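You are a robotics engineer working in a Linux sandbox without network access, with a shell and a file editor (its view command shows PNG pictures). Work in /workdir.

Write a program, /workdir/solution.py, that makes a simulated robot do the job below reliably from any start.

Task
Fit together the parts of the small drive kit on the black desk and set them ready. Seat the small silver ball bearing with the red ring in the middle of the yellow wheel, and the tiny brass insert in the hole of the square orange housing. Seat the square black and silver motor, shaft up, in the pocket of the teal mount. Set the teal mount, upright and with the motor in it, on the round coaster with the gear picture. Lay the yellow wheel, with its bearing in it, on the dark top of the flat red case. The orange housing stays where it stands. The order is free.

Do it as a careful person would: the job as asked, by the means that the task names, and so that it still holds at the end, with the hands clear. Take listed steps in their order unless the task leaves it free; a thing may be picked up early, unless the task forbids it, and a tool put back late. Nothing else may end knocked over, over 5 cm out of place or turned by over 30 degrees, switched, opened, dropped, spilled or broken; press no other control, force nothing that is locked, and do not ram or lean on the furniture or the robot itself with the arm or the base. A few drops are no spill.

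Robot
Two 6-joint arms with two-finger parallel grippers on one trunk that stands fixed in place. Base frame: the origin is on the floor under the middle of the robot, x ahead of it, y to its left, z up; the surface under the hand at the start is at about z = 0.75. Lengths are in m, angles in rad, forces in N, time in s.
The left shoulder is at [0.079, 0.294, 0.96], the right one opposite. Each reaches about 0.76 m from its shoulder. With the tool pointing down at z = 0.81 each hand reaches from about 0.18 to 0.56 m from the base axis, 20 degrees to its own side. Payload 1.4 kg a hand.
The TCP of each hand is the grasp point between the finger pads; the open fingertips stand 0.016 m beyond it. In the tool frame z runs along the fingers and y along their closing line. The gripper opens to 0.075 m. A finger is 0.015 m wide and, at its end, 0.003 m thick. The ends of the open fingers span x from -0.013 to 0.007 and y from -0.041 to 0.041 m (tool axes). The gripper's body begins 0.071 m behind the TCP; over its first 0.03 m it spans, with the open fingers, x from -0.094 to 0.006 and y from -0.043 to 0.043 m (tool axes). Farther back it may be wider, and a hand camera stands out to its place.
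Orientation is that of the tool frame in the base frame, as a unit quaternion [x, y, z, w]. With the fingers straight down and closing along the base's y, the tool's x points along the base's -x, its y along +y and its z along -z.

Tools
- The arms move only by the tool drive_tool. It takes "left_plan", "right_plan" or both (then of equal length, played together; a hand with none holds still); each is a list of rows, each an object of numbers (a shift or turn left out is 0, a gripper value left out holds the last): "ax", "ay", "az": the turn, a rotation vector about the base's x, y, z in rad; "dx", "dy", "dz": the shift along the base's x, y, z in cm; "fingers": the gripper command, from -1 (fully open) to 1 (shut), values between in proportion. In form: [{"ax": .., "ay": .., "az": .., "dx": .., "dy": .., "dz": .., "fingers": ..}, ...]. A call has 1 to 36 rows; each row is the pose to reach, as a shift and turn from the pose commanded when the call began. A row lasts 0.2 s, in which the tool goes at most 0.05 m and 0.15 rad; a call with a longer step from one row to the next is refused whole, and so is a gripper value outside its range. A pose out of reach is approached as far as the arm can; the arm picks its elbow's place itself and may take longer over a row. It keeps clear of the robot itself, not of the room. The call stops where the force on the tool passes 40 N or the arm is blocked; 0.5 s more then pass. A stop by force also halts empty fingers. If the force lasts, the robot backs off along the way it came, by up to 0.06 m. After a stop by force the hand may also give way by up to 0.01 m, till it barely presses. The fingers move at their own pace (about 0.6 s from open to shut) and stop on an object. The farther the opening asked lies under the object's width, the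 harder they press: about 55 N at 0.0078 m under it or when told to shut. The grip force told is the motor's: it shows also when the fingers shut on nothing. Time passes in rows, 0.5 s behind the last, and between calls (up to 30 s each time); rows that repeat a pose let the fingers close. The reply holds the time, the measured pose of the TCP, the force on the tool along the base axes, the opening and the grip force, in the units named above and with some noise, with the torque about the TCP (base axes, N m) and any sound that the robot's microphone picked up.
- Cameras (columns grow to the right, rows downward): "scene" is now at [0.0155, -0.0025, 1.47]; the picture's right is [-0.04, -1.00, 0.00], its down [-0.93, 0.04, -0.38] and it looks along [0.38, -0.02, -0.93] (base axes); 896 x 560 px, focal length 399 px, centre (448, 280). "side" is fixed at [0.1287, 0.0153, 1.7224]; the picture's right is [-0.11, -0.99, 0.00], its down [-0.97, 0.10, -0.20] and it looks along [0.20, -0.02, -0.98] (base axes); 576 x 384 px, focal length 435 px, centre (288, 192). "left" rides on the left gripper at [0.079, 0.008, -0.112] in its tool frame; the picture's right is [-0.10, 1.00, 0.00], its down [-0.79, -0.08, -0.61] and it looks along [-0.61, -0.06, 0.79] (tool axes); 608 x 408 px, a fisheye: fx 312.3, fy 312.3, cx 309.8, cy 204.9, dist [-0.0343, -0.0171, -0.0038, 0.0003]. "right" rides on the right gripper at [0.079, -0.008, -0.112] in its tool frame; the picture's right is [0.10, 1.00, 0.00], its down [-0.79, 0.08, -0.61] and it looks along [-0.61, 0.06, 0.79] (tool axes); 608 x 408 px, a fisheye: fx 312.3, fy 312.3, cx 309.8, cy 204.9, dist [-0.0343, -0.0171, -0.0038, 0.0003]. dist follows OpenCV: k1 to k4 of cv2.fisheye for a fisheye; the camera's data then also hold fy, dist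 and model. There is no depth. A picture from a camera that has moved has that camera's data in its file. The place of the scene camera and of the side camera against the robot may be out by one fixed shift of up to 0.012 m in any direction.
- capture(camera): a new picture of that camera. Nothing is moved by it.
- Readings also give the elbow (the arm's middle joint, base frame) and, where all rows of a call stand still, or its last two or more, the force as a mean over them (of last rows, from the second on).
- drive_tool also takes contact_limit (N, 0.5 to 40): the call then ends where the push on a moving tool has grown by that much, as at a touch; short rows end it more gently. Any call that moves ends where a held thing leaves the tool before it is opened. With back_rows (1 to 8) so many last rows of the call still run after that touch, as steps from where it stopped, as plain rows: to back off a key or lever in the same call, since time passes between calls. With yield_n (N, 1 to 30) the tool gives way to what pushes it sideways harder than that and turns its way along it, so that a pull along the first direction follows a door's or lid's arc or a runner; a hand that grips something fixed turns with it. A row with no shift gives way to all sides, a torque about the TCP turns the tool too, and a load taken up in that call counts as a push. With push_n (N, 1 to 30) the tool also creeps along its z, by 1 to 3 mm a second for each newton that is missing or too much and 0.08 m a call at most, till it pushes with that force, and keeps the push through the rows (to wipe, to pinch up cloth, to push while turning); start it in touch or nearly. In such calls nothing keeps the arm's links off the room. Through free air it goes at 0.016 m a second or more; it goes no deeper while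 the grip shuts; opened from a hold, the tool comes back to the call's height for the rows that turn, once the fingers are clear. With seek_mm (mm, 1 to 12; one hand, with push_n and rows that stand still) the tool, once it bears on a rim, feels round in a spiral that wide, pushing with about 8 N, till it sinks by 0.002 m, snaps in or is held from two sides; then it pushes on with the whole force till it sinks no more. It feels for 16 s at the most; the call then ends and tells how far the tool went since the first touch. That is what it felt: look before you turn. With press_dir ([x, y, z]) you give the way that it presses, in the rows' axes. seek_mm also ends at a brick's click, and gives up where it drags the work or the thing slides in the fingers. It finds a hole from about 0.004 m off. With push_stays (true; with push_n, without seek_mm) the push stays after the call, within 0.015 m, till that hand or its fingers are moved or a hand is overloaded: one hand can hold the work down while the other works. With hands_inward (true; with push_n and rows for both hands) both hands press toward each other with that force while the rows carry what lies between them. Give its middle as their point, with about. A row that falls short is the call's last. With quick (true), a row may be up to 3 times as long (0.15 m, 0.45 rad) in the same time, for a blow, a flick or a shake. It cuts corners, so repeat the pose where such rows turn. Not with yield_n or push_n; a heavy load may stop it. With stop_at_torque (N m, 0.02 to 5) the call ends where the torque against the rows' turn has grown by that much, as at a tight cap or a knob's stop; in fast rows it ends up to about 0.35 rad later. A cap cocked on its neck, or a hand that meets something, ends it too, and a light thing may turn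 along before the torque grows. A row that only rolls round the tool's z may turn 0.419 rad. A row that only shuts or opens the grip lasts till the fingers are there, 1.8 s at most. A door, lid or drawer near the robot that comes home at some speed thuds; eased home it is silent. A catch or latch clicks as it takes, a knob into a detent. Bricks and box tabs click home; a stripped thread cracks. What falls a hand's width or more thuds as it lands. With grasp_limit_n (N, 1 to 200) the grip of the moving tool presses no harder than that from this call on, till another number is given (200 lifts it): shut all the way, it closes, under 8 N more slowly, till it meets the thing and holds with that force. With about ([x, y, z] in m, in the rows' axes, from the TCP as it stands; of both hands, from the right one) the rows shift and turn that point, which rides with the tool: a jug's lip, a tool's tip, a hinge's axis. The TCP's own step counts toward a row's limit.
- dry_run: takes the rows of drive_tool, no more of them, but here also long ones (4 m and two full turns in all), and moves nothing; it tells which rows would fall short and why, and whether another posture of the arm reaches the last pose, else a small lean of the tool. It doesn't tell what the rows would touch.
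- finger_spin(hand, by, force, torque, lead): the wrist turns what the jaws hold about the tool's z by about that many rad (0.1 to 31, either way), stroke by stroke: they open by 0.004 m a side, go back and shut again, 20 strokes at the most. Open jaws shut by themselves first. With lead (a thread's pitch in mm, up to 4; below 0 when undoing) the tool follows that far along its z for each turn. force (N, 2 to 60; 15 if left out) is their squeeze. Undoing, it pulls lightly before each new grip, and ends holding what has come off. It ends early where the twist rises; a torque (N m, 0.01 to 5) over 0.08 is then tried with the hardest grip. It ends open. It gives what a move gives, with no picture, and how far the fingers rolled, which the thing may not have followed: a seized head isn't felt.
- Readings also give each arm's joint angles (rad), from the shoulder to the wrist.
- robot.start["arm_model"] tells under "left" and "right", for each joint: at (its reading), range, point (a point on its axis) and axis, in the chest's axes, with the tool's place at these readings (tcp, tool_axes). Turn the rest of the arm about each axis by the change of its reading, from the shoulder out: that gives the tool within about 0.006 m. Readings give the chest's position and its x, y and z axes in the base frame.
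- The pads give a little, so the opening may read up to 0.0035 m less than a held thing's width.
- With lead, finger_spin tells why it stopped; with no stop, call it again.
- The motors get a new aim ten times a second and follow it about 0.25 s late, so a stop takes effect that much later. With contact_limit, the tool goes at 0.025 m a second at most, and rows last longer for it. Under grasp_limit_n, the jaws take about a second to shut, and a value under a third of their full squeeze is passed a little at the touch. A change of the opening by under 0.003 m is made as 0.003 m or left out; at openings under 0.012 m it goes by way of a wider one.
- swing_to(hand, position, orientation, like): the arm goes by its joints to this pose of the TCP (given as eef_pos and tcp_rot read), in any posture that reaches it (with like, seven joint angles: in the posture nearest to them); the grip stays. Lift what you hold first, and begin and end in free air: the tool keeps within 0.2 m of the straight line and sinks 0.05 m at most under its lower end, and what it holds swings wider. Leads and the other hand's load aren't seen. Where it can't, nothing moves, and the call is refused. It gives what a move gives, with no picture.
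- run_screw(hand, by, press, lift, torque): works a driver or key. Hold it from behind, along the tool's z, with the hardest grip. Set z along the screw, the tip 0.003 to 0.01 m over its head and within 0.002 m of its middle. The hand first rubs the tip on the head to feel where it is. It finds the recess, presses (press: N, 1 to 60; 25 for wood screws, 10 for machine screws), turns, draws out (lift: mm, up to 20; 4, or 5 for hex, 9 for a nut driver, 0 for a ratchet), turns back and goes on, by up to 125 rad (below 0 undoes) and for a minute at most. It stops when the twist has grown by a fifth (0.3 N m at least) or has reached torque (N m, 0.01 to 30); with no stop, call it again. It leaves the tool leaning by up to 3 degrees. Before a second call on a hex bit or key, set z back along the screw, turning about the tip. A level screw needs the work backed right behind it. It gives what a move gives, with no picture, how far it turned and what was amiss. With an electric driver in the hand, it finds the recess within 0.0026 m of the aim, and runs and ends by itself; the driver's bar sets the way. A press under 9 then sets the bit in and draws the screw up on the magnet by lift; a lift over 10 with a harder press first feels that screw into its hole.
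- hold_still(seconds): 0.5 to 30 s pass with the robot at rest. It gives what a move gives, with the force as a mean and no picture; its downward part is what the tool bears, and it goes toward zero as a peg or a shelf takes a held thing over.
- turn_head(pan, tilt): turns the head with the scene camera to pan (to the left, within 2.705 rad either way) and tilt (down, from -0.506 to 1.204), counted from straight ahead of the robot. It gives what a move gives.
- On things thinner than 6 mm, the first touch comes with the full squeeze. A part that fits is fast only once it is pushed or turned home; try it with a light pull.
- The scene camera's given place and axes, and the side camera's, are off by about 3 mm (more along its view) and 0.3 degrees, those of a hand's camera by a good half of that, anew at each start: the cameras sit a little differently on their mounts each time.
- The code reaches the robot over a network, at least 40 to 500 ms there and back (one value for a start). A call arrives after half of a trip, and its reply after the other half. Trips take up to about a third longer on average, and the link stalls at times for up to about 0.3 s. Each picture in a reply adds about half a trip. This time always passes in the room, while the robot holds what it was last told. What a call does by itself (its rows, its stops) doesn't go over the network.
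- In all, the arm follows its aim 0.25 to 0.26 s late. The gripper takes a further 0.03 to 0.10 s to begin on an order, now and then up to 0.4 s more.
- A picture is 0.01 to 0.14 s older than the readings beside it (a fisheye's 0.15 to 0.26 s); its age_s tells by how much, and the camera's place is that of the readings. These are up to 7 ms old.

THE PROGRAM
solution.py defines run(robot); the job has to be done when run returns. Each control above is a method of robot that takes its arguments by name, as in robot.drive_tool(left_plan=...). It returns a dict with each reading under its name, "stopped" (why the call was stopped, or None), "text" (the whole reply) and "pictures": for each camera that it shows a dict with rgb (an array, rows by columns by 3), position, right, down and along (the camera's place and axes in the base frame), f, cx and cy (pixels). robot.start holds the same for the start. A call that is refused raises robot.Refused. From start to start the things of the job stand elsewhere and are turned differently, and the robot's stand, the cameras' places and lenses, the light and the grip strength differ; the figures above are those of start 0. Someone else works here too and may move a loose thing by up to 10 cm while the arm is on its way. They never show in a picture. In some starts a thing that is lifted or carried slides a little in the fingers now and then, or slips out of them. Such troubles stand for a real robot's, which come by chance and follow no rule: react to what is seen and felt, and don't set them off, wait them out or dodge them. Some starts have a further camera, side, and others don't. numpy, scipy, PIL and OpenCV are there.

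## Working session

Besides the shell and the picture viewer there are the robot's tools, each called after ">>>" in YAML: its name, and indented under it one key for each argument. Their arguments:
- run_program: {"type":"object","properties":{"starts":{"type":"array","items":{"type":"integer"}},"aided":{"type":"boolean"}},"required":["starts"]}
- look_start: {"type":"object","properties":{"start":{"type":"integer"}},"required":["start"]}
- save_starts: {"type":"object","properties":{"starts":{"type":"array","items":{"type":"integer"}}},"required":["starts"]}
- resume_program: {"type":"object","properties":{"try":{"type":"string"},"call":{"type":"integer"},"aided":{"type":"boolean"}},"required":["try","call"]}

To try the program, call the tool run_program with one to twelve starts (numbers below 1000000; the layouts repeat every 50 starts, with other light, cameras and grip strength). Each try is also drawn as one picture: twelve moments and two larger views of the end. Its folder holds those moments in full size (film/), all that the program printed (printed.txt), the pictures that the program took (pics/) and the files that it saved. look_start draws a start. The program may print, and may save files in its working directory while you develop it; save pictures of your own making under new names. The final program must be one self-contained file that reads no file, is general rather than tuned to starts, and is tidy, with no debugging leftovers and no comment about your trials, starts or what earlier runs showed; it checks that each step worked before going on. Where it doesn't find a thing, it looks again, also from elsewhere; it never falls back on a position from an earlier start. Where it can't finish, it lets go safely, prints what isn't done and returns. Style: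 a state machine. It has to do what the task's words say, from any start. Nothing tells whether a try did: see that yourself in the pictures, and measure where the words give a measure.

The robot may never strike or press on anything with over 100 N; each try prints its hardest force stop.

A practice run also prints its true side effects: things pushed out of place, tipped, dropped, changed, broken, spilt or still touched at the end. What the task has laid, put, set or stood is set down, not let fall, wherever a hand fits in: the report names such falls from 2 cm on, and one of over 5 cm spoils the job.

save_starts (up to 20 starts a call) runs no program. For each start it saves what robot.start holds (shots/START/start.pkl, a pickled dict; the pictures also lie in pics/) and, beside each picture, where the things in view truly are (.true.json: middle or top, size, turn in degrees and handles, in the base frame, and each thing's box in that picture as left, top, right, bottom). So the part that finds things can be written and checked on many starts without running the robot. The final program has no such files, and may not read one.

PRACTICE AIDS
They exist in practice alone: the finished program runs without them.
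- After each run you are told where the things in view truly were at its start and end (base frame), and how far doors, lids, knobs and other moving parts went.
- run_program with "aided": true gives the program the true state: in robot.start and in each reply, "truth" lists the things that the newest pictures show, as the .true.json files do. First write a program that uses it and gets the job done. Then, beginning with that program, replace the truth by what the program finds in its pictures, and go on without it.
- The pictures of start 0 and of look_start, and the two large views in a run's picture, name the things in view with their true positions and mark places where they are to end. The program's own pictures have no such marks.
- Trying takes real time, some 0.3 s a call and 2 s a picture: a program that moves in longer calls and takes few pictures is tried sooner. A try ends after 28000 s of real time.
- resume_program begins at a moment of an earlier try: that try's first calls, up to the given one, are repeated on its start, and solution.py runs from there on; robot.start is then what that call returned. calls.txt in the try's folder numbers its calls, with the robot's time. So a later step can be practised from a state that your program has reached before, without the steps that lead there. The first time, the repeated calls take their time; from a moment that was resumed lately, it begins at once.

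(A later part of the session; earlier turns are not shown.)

View /workdir/shots/0/pics/000_scene.png

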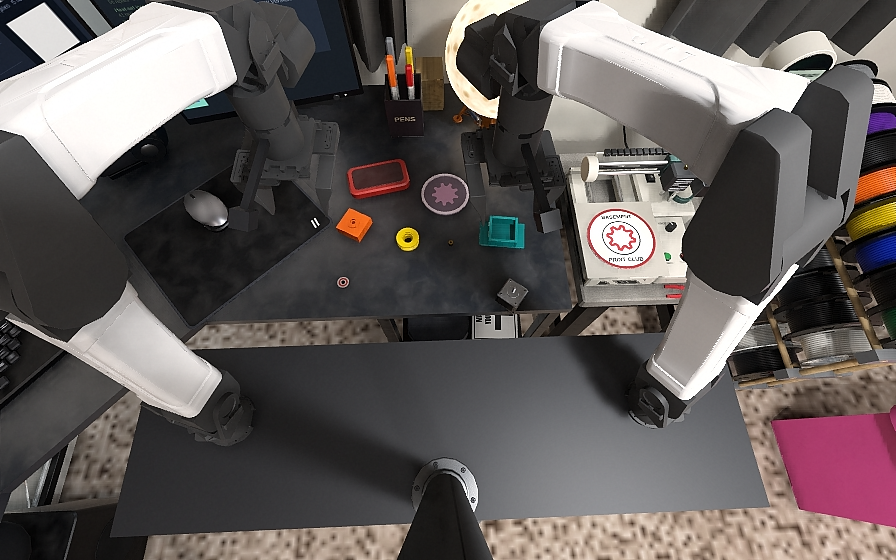

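View /workdir/shots/0/pics/000_left.png

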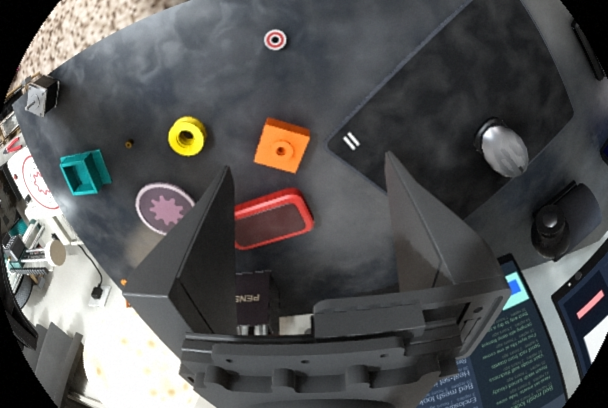

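```bash
cd /workdir; mkdir -p v; python3 -c "
import cv2,numpy as np
ims=[cv2.imread(f'shots/{i}/pics/000_scene.png') for i in [1,2,3,7,11,28]]
cv2.imwrite('v/a.png',np.vstack([np.hstack(ims[k:k+2]) for k in (0,2,4)]))
ims=[cv2.imread(f'shots/{i}/pics/000_{c}.png') for i in [3,6,9,13,17,23] for c in ('left','right')]
cv2.imwrite('v/b.png',np.vstack([np.hstack(ims[k:k+3]) for k in (0,3,6,9)]))
"
```

```text
(no output)
```

View /workdir/v/a.png

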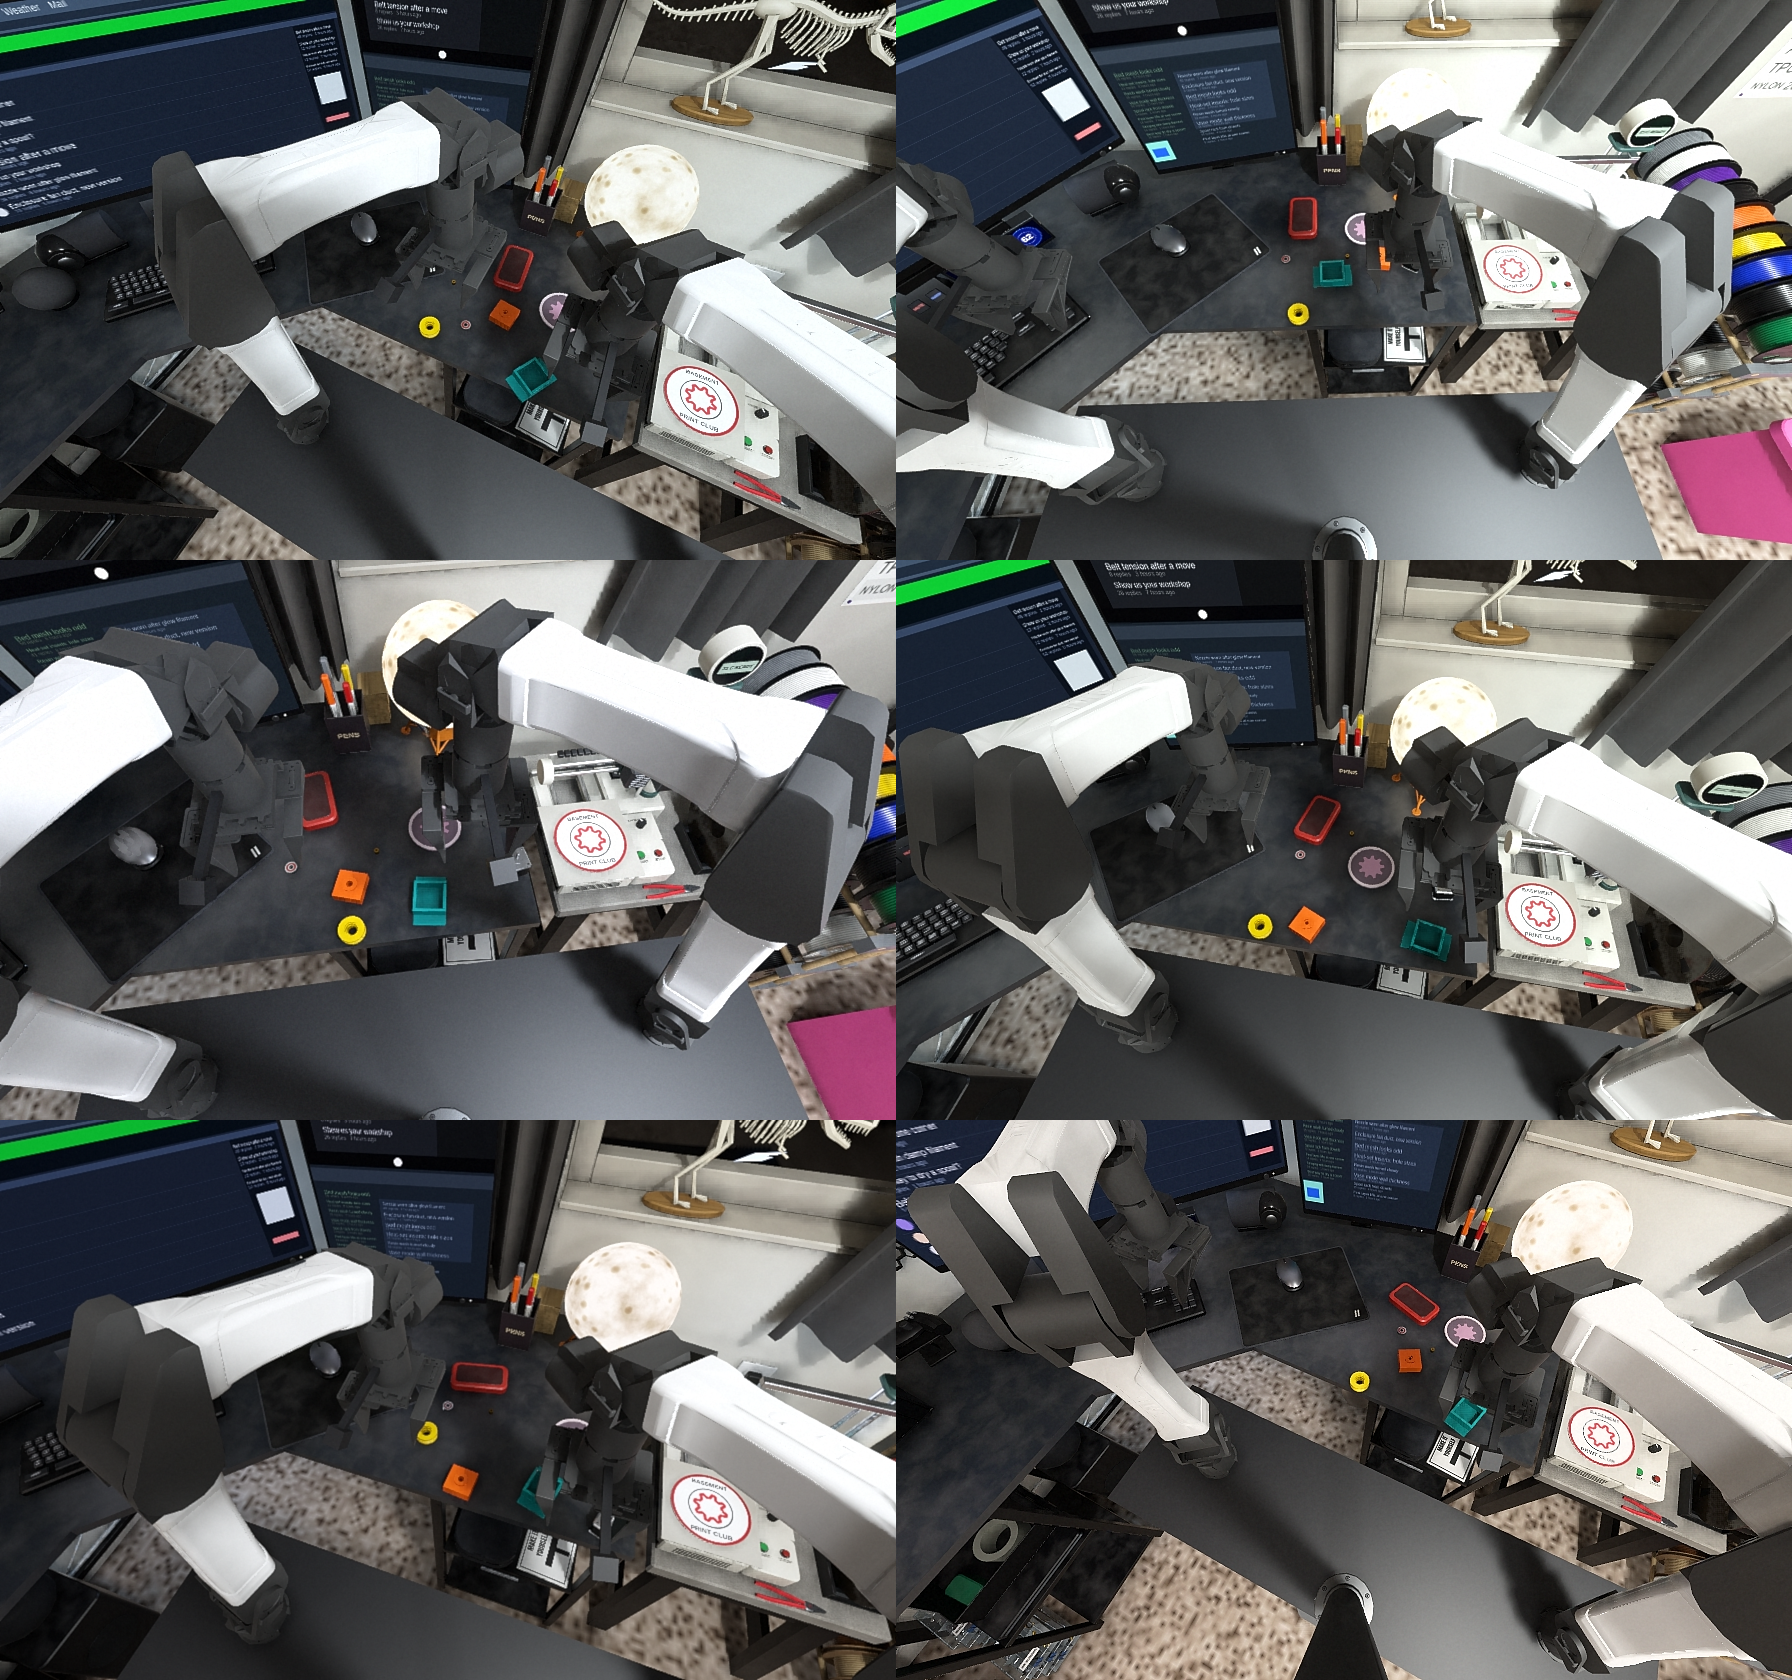

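View /workdir/v/b.png

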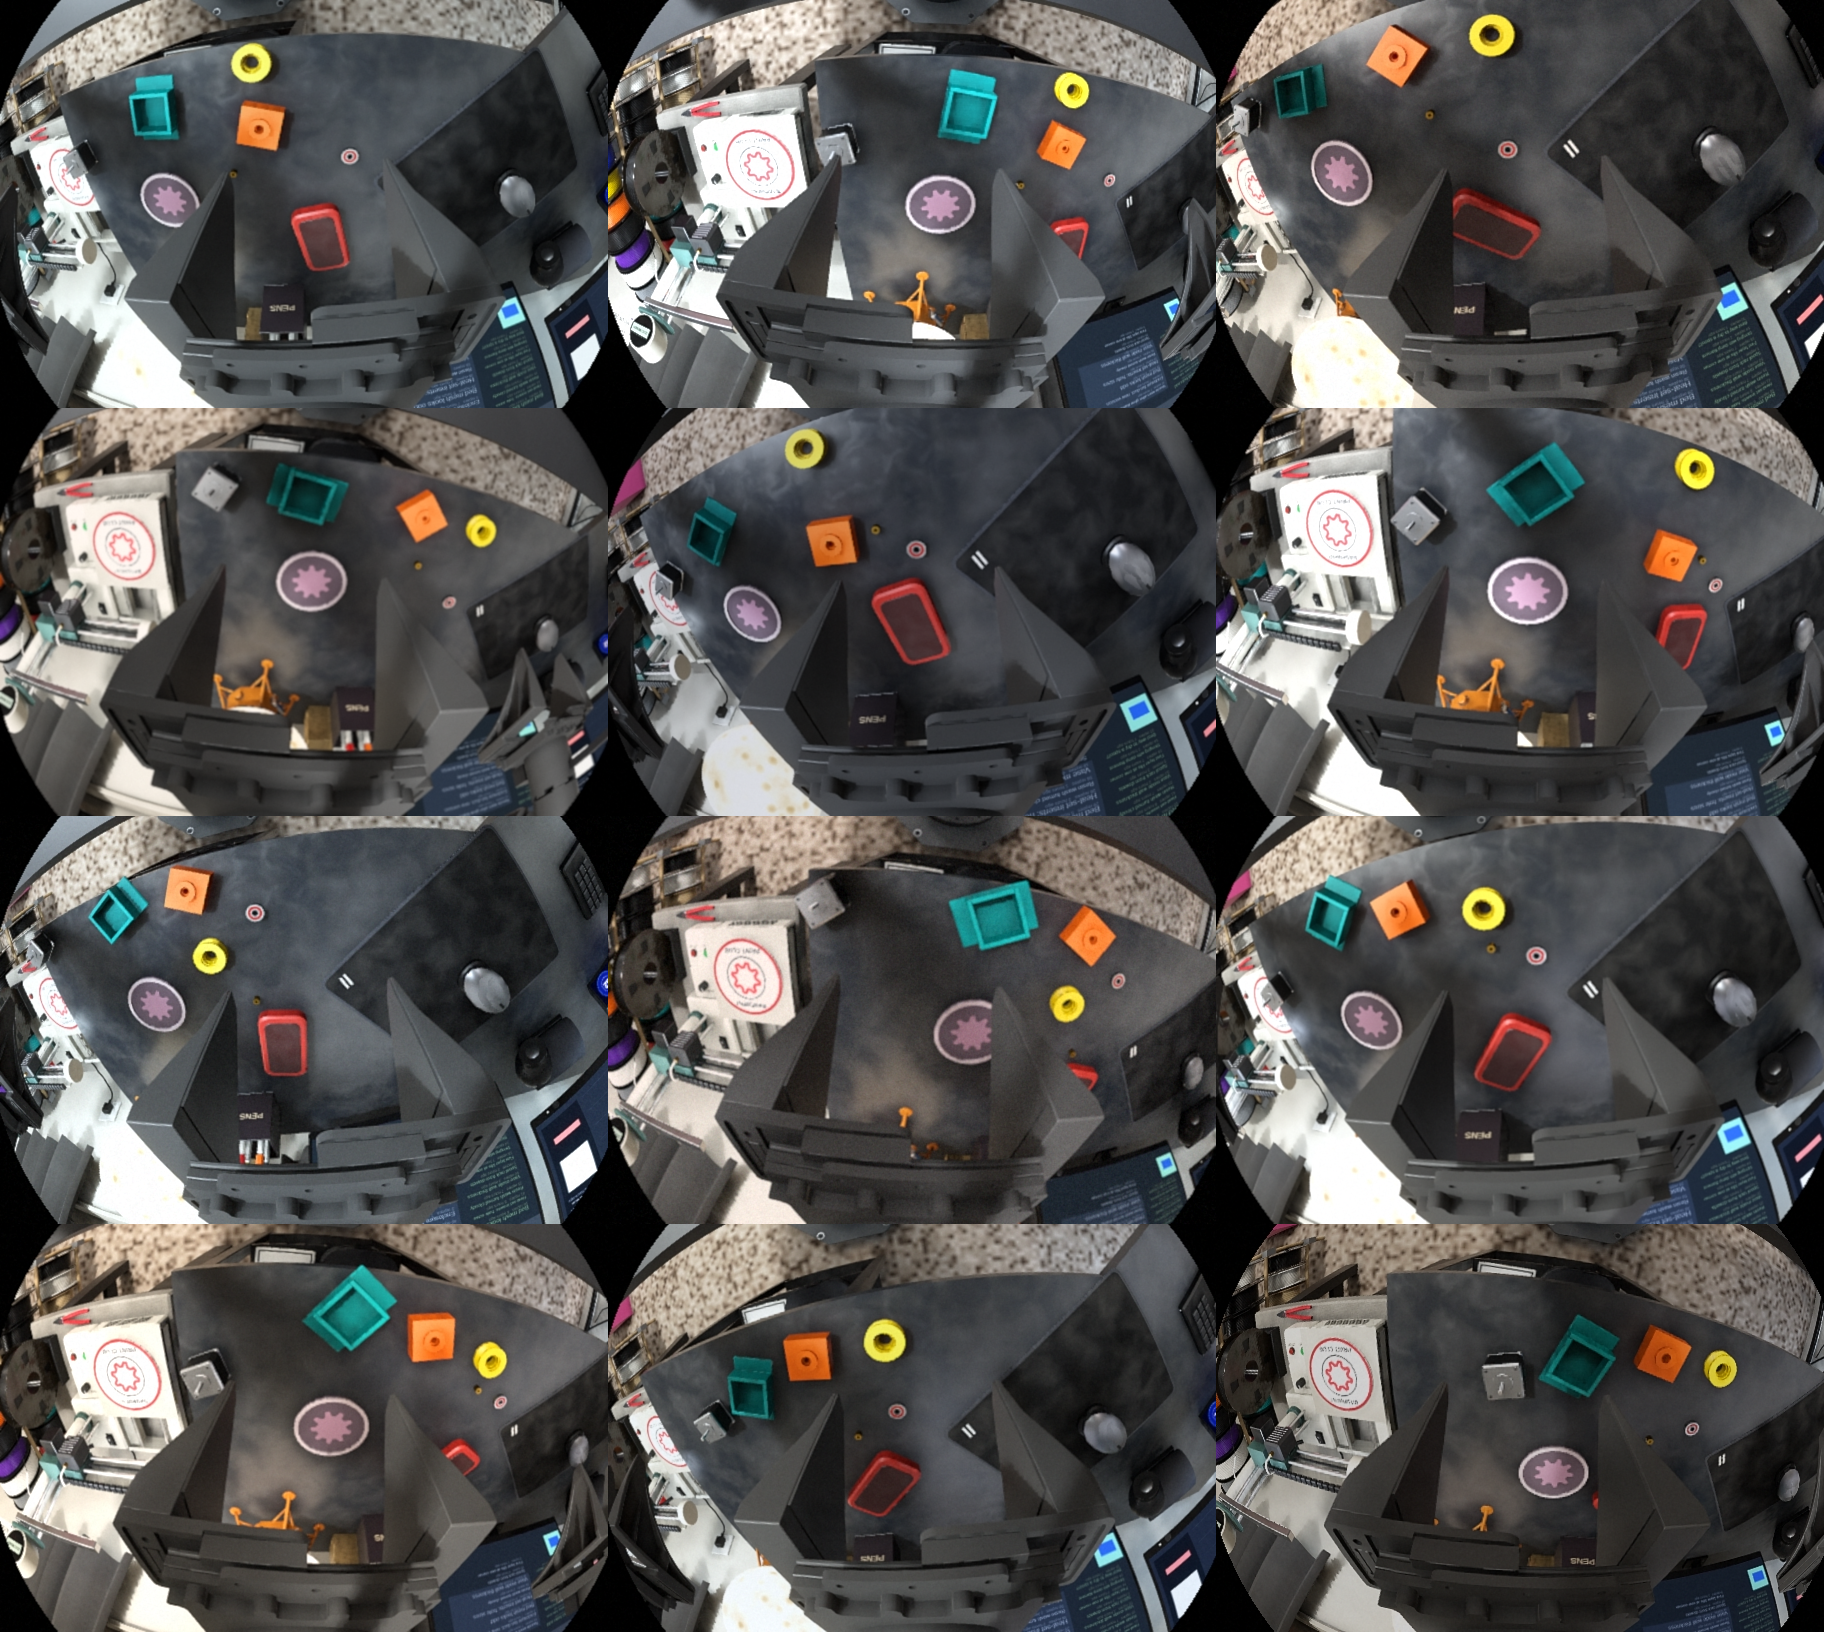

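```bash
cd /workdir; cat > solution.py <<'E'
import numpy as np, pickle, math
from scipy.spatial.transform import Rotation as Rot
def run(robot):
    r=robot.start
    print([m for m in dir(robot) if not m.startswith('_')])
    T={t['name']:t for t in r['truth']} if isinstance(r['truth'],list) else r['truth']
    print(type(r['truth']), list(T))
    cmd={h:[np.array(r[h+'_eef_pos']),Rot.from_quat(r[h+'_tcp_rot'])] for h in ('left','right')}
    DOWN=Rot.from_quat([0,1,0,0])
    log=[]
    def go(h,p,yaw=0,f=None,hold=2):
        R=Rot.from_euler('z',yaw)*DOWN
        d=np.array(p)-cmd[h][0]; w=(R*cmd[h][1].inv()).as_rotvec()
        n=max(1,math.ceil(np.linalg.norm(d)/0.03),math.ceil(np.linalg.norm(w)/0.12))
        rows=[]
        for k in list(range(1,n+1))+[n]*hold:
            s=k/n
            row=dict(dx=d[0]*s*100,dy=d[1]*s*100,dz=d[2]*s*100,ax=w[0]*s,ay=w[1]*s,az=w[2]*s)
            if f is not None: row['fingers']=f
            rows.append(row)
        o=robot.drive_tool(**{h+'_plan':rows})
        cmd[h]=[np.array(p,float),R]
        print(h,np.round(p,4),'->',o[h+'_eef_pos'],o[h+'_tcp_rot'],o[h+'_wrist_force'],o[h+'_gripper_width'],o['clock'],o['stopped'],list(o.get('pictures',{})))
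        log.append(o)
        return o
    def cap(c):
        o=robot.capture(camera=c); log.append(o); return o
    o=go('right',[0.3,-0.35,0.95]); print(o['text']); print(o.keys())
    for n,z in [('ball bearing',0.80),('idler wheel',0.80),('threaded insert',0.79),('sensor housing',0.81)]:
        c=T[n]['centre']
        go('left',[c[0],c[1],0.88]); 
        o=go('left',[c[0],c[1],z]); o=cap('left'); 
        o=go('left',[c[0]+0.06,c[1],z]); o=cap('left'); 
        go('left',[c[0],c[1],0.88])
    print(o['text'])
    for f in (0.3,0.6,1): go('left',[c[0],c[1],0.88],f=f,hold=5); cap('left')
    go('left',[0.3,0.35,0.95],f=-1)
    cap('scene')
    for n,z in [('stepper motor',0.85),('motor mount',0.82),('coaster',0.82)]:
        c=T[n]['centre']
        go('right',[c[0],c[1],0.9]); 
        o=go('right',[c[0],c[1],z]); o=cap('right'); 
        o=go('right',[c[0]+0.06,c[1],z]); o=cap('right'); 
        go('right',[c[0],c[1],0.9])
    pickle.dump(log,open('log.pkl','wb'))
E
```

```text
(no output)
```

>>> run_program:
  starts: [0]
  aided: true

```text
start 0: the program ran to its end; ended at 62 s after 51 calls; force stops 0; side effects: none; picture: runs/003_start0/film.png
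truly, at the start (base frame, m): ball bearing middle [0.307, 0.181, 0.753], turned -134.0 degrees; idler wheel middle [0.394, 0.058, 0.758], turned -68.0 degrees; threaded insert middle [0.384, -0.027, 0.754], turned 162.0 degrees; sensor housing middle [0.429, 0.165, 0.762], turned -29.0 degrees; stepper motor middle [0.264, -0.134, 0.78], turned -129.0 degrees; motor mount middle [0.402, -0.131, 0.762], turned -97.0 degrees; coaster middle [0.5, -0.02, 0.754], turned 0.0 degrees; memory card case middle [0.54, 0.12, 0.76], turned 102.0 degrees; mouse mat middle [0.432, 0.42, 0.751], turned -48.0 degrees; computer mouse middle [0.47, 0.46, 0.771], turned -40.0 degrees; moon lamp middle [0.685, -0.135, 0.893], turned -60.0 degrees; marker pen middle [0.678, 0.077, 0.845], turned 0.0 degrees; marker pen middle [0.678, 0.043, 0.835], turned 0.0 degrees; marker pen middle [0.712, 0.077, 0.85], turned 0.0 degrees; upright monitor power button middle [0.72, 0.208, 0.809], slid to -0.0 (shut 0.0, open 0.002); pen cup middle [0.695, 0.06, 0.802], turned 0.0 degrees
truly, at the end (base frame, m): ball bearing middle [0.307, 0.181, 0.753], turned -134.0 degrees; idler wheel middle [0.394, 0.058, 0.758], turned -68.0 degrees; threaded insert middle [0.384, -0.027, 0.754], turned 162.0 degrees; sensor housing middle [0.429, 0.165, 0.762], turned -29.0 degrees; stepper motor middle [0.264, -0.134, 0.78], turned -129.0 degrees; motor mount middle [0.402, -0.131, 0.762], turned -97.0 degrees; coaster middle [0.5, -0.02, 0.754], turned 0.0 degrees; memory card case middle [0.54, 0.12, 0.76], turned 102.0 degrees; moon lamp power button middle [0.645, -0.16, 0.806], slid to -0.0 (shut 0.0, open 0.002); mouse mat middle [0.432, 0.42, 0.751], turned -48.0 degrees; moon lamp middle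 [0.692, -0.134, 0.893], turned -61.0 degrees; computer mouse middle [0.47, 0.46, 0.771], turned -40.0 degrees; marker pen middle [0.678, 0.043, 0.835], turned 0.0 degrees; marker pen middle [0.678, 0.077, 0.845], turned 0.0 degrees; marker pen middle [0.712, 0.043, 0.84], turned 0.0 degrees; pen cup middle [0.695, 0.06, 0.802], turned 0.0 degrees
truly, parts that move: upright monitor power button slides from 0 (shut) to 2 (open) mm: -0 at the start, -0 to -0 on the way, -0 at the end; small printer print head slides from -135 (shut) to 5 (open) mm: 0 at the start, 0 to 0 on the way, 0 at the end; small printer arm slides from -112 (shut) to 80 (open) mm: -0.3 at the start, -0.3 to -0.3 on the way, -0.3 at the end; small printer bed slides from -10 (shut) to 120 (open) mm: -0 at the start, -0 to -0 on the way, -0 at the end; moon lamp power button slides from 0 (shut) to 2 (open) mm: -0 at the start, -0 to -0 on the way, -0 at the end; small printer start button slides from 0 (shut) to 2 (open) mm: -0 at the start, -0 to -0 on the way, -0 at the end; wide monitor power button slides from 0 (shut) to 2 (open) mm: -0 at the start, -0 to -0 on the way, -0 at the end
84 -0.027  0.88 ] -> [0.3757, -0.0271, 0.8748] [0.002, 1.0, -0.002, -0.001] [4.4, -3.3, 0.3] 0.075 23.9 None []
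left [0.429 0.165 0.88 ] -> [0.4186, 0.1659, 0.8762] [-0.002, 1.0, 0.003, -0.005] [4.3, -1.6, 1.0] 0.075 26.3 None []
left [0.429 0.165 0.81 ] -> [0.4224, 0.1643, 0.8148] [-0.001, 1.0, -0.001, 0.007] [-0.1, 0.4, 0.9] 0.075 27.9 None []
left [0.489 0.165 0.81 ] -> [0.4801, 0.1652, 0.8145] [-0.001, 1.0, 0.0, 0.004] [-6.0, 1.8, -0.4] 0.075 29.5 None []
left [0.429 0.165 0.88 ] -> [0.4224, 0.1669, 0.8761] [0.001, 1.0, 0.002, -0.001] [5.5, -0.1, 1.3] 0.075 31.6 None []
taken
left [0.429 0.165 0.88 ] -> [0.42, 0.1668, 0.8761] [0.002, 1.0, 0.002, -0.002] [3.0, -1.5, 0.2] 0.0263 33.8 None []
left [0.429 0.165 0.88 ] -> [0.4197, 0.1661, 0.8762] [0.002, 1.0, 0.003, -0.002] [1.8, 0.0, -0.4] 0.0153 36.2 None []
left [0.429 0.165 0.88 ] -> [0.4199, 0.1663, 0.8763] [0.002, 1.0, 0.001, -0.002] [3.6, -1.2, 0.0] 0.0 38.2 None []
left [0.3  0.35 0.95] -> [0.2929, 0.3516, 0.9482] [-0.001, 1.0, 0.005, 0.003] [2.5, -0.1, 1.4] 0.0748 41.0 None []
right [ 0.264 -0.134  0.9  ] -> [0.2608, -0.1346, 0.9023] [-0.002, 1.0, 0.002, -0.002] [-1.5, -2.6, -0.7] 0.075 43.9 None []
right [ 0.264 -0.134  0.85 ] -> [0.2664, -0.1303, 0.8558] [-0.001, 1.0, 0.007, 0.004] [0.4, -0.3, 2.1] 0.075 45.3 None []
right [ 0.324 -0.134  0.85 ] -> [0.3231, -0.1315, 0.8525] [0.001, 1.0, 0.005, 0.004] [-3.6, -1.0, -0.6] 0.075 46.9 None []
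right [ 0.264 -0.134  0.9  ] -> [0.2658, -0.1327, 0.9002] [-0.001, 1.0, 0.003, -0.001] [3.0, 1.9, -0.6] 0.075 48.7 None []
right [ 0.402 -0.131  0.9  ] -> [0.4008, -0.1291, 0.9032] [0.001, 1.0, 0.004, 0.004] [-4.9, -1.8, -0.2] 0.075 50.7 None []
right [ 0.402 -0.131  0.82 ] -> [0.4039, -0.128, 0.8279] [0.001, 1.0, 0.005, 0.006] [-1.1, 0.1, 1.9] 0.075 52.4 None []
right [ 0.462 -0.131  0.82 ] -> [0.463, -0.1272, 0.8288] [-0.002, 1.0, 0.004, 0.01] [-7.2, -1.8, 0.6] 0.075 54.0 None []
right [ 0.402 -0.131  0.9  ] -> [0.404, -0.132, 0.8949] [-0.002, 1.0, 0.001, -0.002] [5.1, 1.6, -0.8] 0.075 56.0 None []
right [ 0.5  -0.02  0.9 ] -> [0.4634, -0.0665, 0.8975] [-0.002, 1.0, 0.009, 0.012] [-9.4, -4.9, -3.5] 0.075 57.4 None []
right [ 0.5  -0.02  0.82] -> [0.458, -0.0669, 0.8155] [-0.002, 1.0, 0.002, -0.002] [5.9, 2.9, 0.3] 0.075 59.0 None []
right [ 0.56 -0.02  0.82] -> [0.4923, -0.0622, 0.8257] [0.0, 1.0, 0.01, 0.014] [-6.2, -2.1, 1.0] 0.075 60.2 None []
right [ 0.5  -0.02  0.9 ] -> [0.4312, -0.0664, 0.8958] [-0.003, 1.0, 0.003, 0.0] [8.1, 3.7, 1.2] 0.075 62.2 None []
```

```bash
cd /workdir; ls runs/003_start0 runs/003_start0/pics | head -80; head -c 3500 runs/003_start0/printed.txt; cat runs/003_start0/calls.txt | tail -8
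```

```text
runs/003_start0:
calls.txt
film
film.png
log.pkl
pics
printed.txt
solution.py

runs/003_start0/pics:
000_left.json
000_left.png
000_right.json
000_right.png
000_scene.json
000_scene.png
000_side.json
000_side.png
005_left.json
005_left.png
007_left.json
007_left.png
012_left.json
012_left.png
014_left.json
014_left.png
019_left.json
019_left.png
021_left.json
021_left.png
026_left.json
026_left.png
029_left.json
029_left.png
032_left.json
032_left.png
035_left.json
035_left.png
037_left.json
037_left.png
039_scene.json
039_scene.png
042_right.json
042_right.png
045_right.json
045_right.png
050_right.json
050_right.png
052_right.json
052_right.png
057_right.json
057_right.png
059_right.json
059_right.png
['Refused', 'start']
<class 'list'> ['ball bearing', 'idler wheel', 'threaded insert', 'sensor housing', 'stepper motor', 'motor mount', 'coaster', 'memory card case', 'mouse mat', 'computer mouse', 'moon lamp', 'marker pen', 'upright monitor power button', 'pen cup']
right [ 0.3  -0.35  0.95] -> [0.2999, -0.351, 0.9499] [0.002, 1.0, -0.002, -0.001] [0.5, 0.3, 1.1] 0.075 2.8 None []
clock: 2.8
left_eef_pos: [0.3405, 0.1999, 0.9664]
left_tcp_rot: [0.0, 1.0, 0.002, 0.0]
left_wrist_force: [0.2, -0.5, -0.7]
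left_mean force: [0.09, 0.08, 0.01]
left_moment: [-0.02, -0.01, -0.02]
left_gripper_width: 0.075
left_grasp_force: 0.0
left_joint angles: [0.3, 0.26, 0.0, 1.585, 1.299, 1.574, 0.3]
left_elbow: [0.144, 0.2739, 1.2148]
right_eef_pos: [0.2999, -0.351, 0.9499]
right_tcp_rot: [0.002, 1.0, -0.002, -0.001]
right_wrist_force: [0.5, 0.3, 1.1]
right_mean force: [0.31, 0.32, 0.07]
right_moment: [-0.05, 0.06, -0.04]
right_gripper_width: 0.075
right_grasp_force: 0.0
right_joint angles: [-0.175, 0.072, 0.0, 1.871, 1.201, 1.576, -0.173]
right_elbow: [0.0981, -0.3071, 1.2231]
right joints allow a turn about the tool's z of: [2.269, -1.92]
chest position: [0.0001, 0.0002, 0.96]
chest axes: [[1.0, 0.0, 0.0], [0.0, 1.0, 0.0], [0.0, 0.0, 1.0]]
head pan, tilt: [-0.04, 1.185]
dict_keys(['stopped', 'text', 'clock', 'left_eef_pos', 'left_tcp_rot', 'left_wrist_force', 'left_mean force', 'left_moment', 'left_gripper_width', 'left_grasp_force', 'left_joint angles', 'left_elbow', 'right_eef_pos', 'right_tcp_rot', 'right_wrist_force', 'right_mean force', 'right_moment', 'right_gripper_width', 'right_grasp_force', 'right_joint angles', 'right_elbow', "right joints allow a turn about the tool's z of", 'chest position', 'chest axes', 'head pan, tilt', 'truth', 'pictures'])
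left [0.307 0.181 0.88 ] -> [0.3084, 0.1815, 0.881] [0.001, 1.0, 0.002, -0.001] [2.5, -0.4, 0.5] 0.075 4.6 None []
left [0.307 0.181 0.8  ] -> [0.3097, 0.1808, 0.8027] [0.0, 1.0, -0.002, 0.006] [-0.7, -0.2, 2.7] 0.075 6.3 None []
left [0.367 0.181 0.8  ] -> [0.3675, 0.1823, 0.8014] [-0.001, 1.0, 0.0, 0.005] [-1.1, -1.2, 0.3] 0.075 7.9 None []
left [0.307 0.181 0.88 ] -> [0.3092, 0.1829, 0.8795] [0.001, 1.0, 0.0, 0.001] [2.5, -0.2, -0.7] 0.075 9.9 None []
left [0.394 0.058 0.88 ] -> [0.395, 0.0595, 0.8826] [0.001, 1.0, -0.003, 0.003] [-3.6, 4.3, -1.7] 0.075 12.1 None []
left [0.394 0.058 0.8  ] -> [0.3973, 0.057, 0.8079] [0.001, 1.0, -0.005, 0.007] [-0.1, -0.2, 1.1] 0.075 13.7 None []
left [0.454 0.058 0.8  ] -> [0.4525, 0.0555, 0.806] [-0.002, 1.0, -0.003, 0.005] [-7.4, 3.0, 1.7] 0.075 15.4 None []
left [0.394 0.058 0.88 ] -> [0.3955, 0.058, 0.8755] [0.002, 1.0, 0.001, -0.003] [5.4, -2.8, 0.0] 0.075 17.4 None []
left [ 0.384 -0.027  0.88 ] -> [0.3839, -0.0265, 0.8829] [0.002, 1.0, -0.004, 0.002] [-6.1, 5.0, -0.5] 0.075 19.0 None []
left [ 0.384 -0.027  0.79 ] -> [0.3867, -0.0298, 0.7975] [0.001, 1.0, -0.007, 0.005] [-0.1, 0.6, 1.8] 0.075 20.6 None []
left [ 0.444 -0.027  0.79 ] -> [0.4328, -0.0289, 0.7925] [-0.002, 1.0, -0.002, -0.001] [-3.8, 1.4, 0.7] 0.075 21.8 None []
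left [ 0.384 -0.027  0.88 ] -> [0.3757, -0.0271, 0.8748] [0.002, 1.0, -0.002, -0.001] [4.4, -3.3, 0.3] 0.075 23.9 None []
left [0.429 0.165 0.88 ] -> [0.4186, 0.1659, 0.8762] [-0.002, 1.0, 0.003, -0.005] [4.3, -1.6, 1.0] 0.075 26.3 None []
left [0.429 0.165 0.81 ] -> [0.4224, 0.1643, 0.8148] [-0.001, 1.0, -0.001, 0.007] [-0.1, 0.4, 0.9] 0.075 27.9 None []
left [0.489 0.165 0.81 ] -> [0.4801, 0.1652, 0.8145] [-0.001, 1.0, 0.0, 0.004] 44 54.1 s capture
45 56.0 s drive_tool
46 57.4 s drive_tool
47 59.0 s drive_tool
48 59.1 s capture
49 60.2 s drive_tool
50 60.4 s capture
51 62.2 s drive_tool
```

View /workdir/runs/003_start0/film.png

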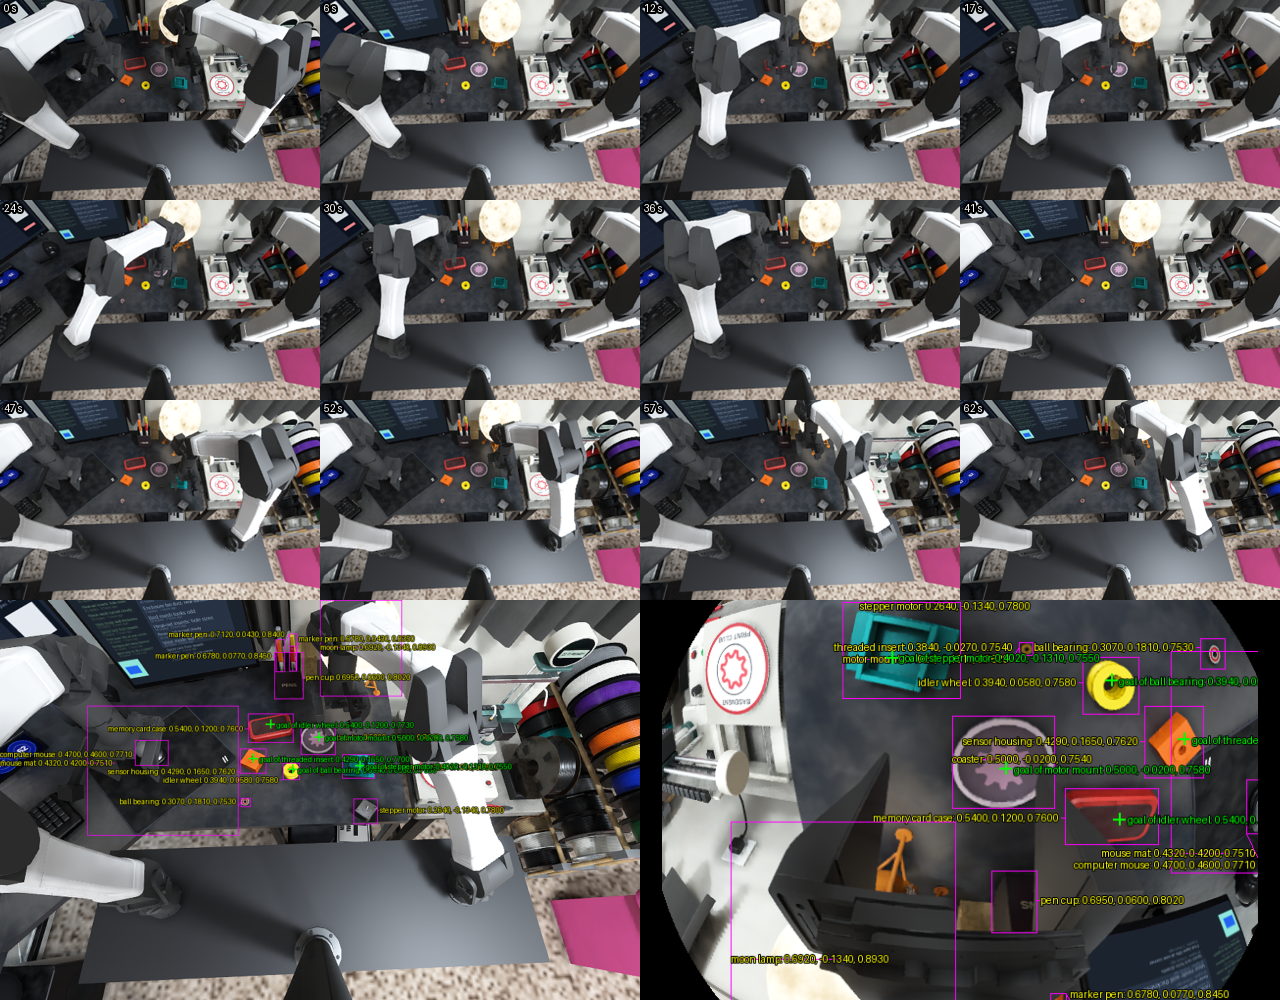

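```bash
cd /workdir; python3 -c "
import cv2,numpy as np
P='runs/003_start0/pics/'
ims=[cv2.imread(P+n+'.png') for n in ['005_left','012_left','019_left','026_left','029_left','035_left','037_left','042_right','050_right']]
cv2.imwrite('v/b.png',np.vstack([np.hstack(ims[k:k+3]) for k in (0,3,6)]))
"; grep -n "left \[ 0.444" -A0 runs/003_start0/printed.txt; python3 -c "
import pickle
L=pickle.load(open('/workdir/runs/003_start0/log.pkl','rb'))
for o in L:
    t=[l for l in o['text'].split('\n') if not l.startswith(('left_','right_','chest','head','clock'))]
    print(t)
" | sort | uniq -c | sort -rn | grep -v "allow a turn" | head
```

```text
38:left [ 0.444 -0.027  0.79 ] -> [0.4328, -0.0289, 0.7925] [-0.002, 1.0, -0.002, -0.001] [-3.8, 1.4, 0.7] 0.075 21.8 None []
     18 ['taken']
```

View /workdir/v/b.png

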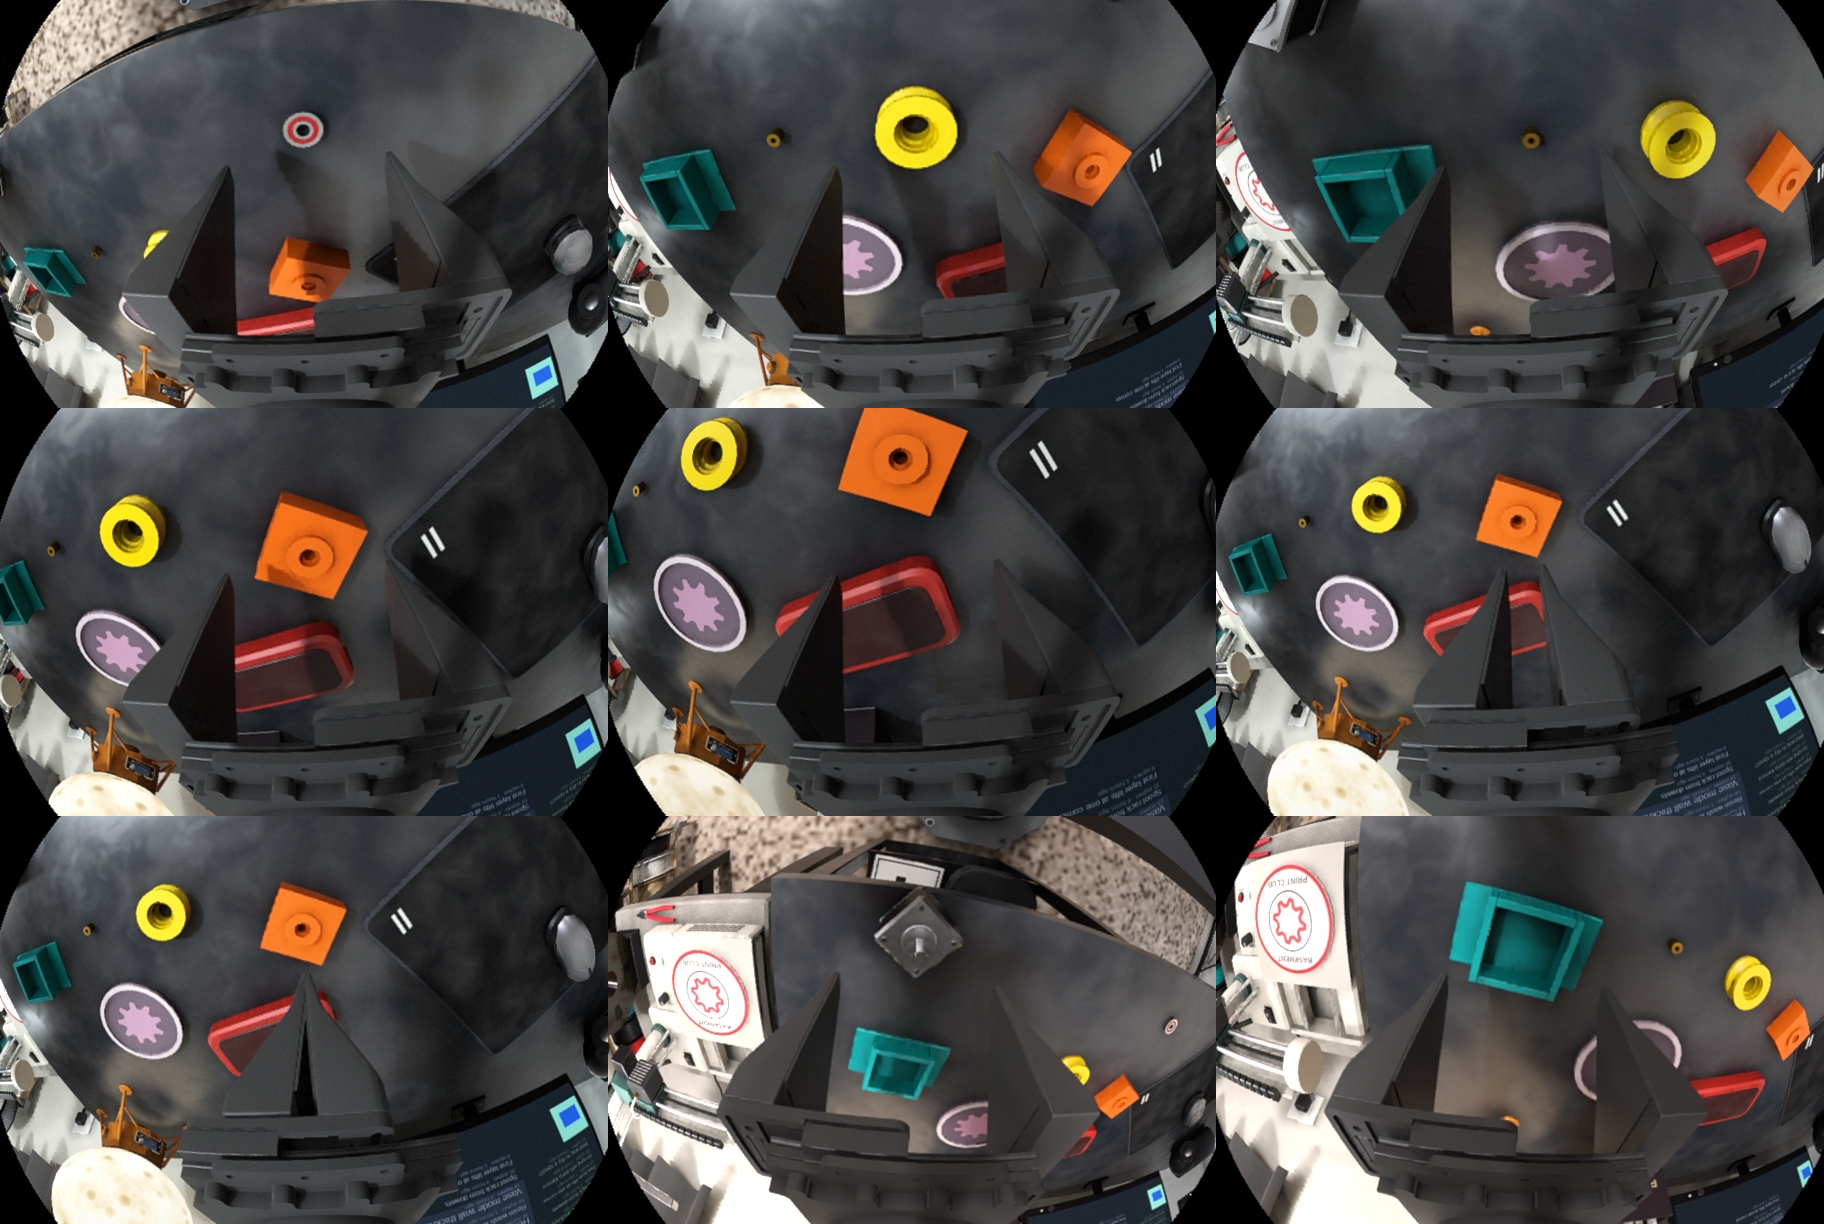

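```bash
cd /workdir; cat > z.py <<'E'
import cv2,numpy as np
def crop(f,x,y,r=60,S=450):
    im=cv2.imread(f) if isinstance(f,str) else f
    im=cv2.copyMakeBorder(im,200,200,200,200,cv2.BORDER_CONSTANT)
    x=int(x)+200;y=int(y)+200
    return cv2.resize(im[y-r:y+r,x-r:x+r],(S,S),interpolation=cv2.INTER_CUBIC)
def grid(ims,n,out):
    ims=list(ims)
    while len(ims)%n: ims.append(np.zeros_like(ims[0]))
    cv2.imwrite(out,np.vstack([np.hstack(ims[k:k+n]) for k in range(0,len(ims),n)]))
E
python3 -c "
from z import *
P='runs/003_start0/pics/'
grid([crop(P+'005_left.png',303,130,35),crop(P+'012_left.png',308,128,55),crop(P+'014_left.png',300,40,55),crop(P+'019_left.png',315,138,25),
crop(P+'026_left.png',311,138,65),crop(P+'029_left.png',293,50,65),crop(P+'042_right.png',310,115,55),crop(P+'045_right.png',310,40,55),crop(P+'050_right.png',310,125,85),crop(P+'052_right.png',310,50,85),crop(P+'019_left.png',462,138,50),crop(P+'037_left.png',305,190,50)],4,'v/a.png')
"
```

```text
(no output)
```

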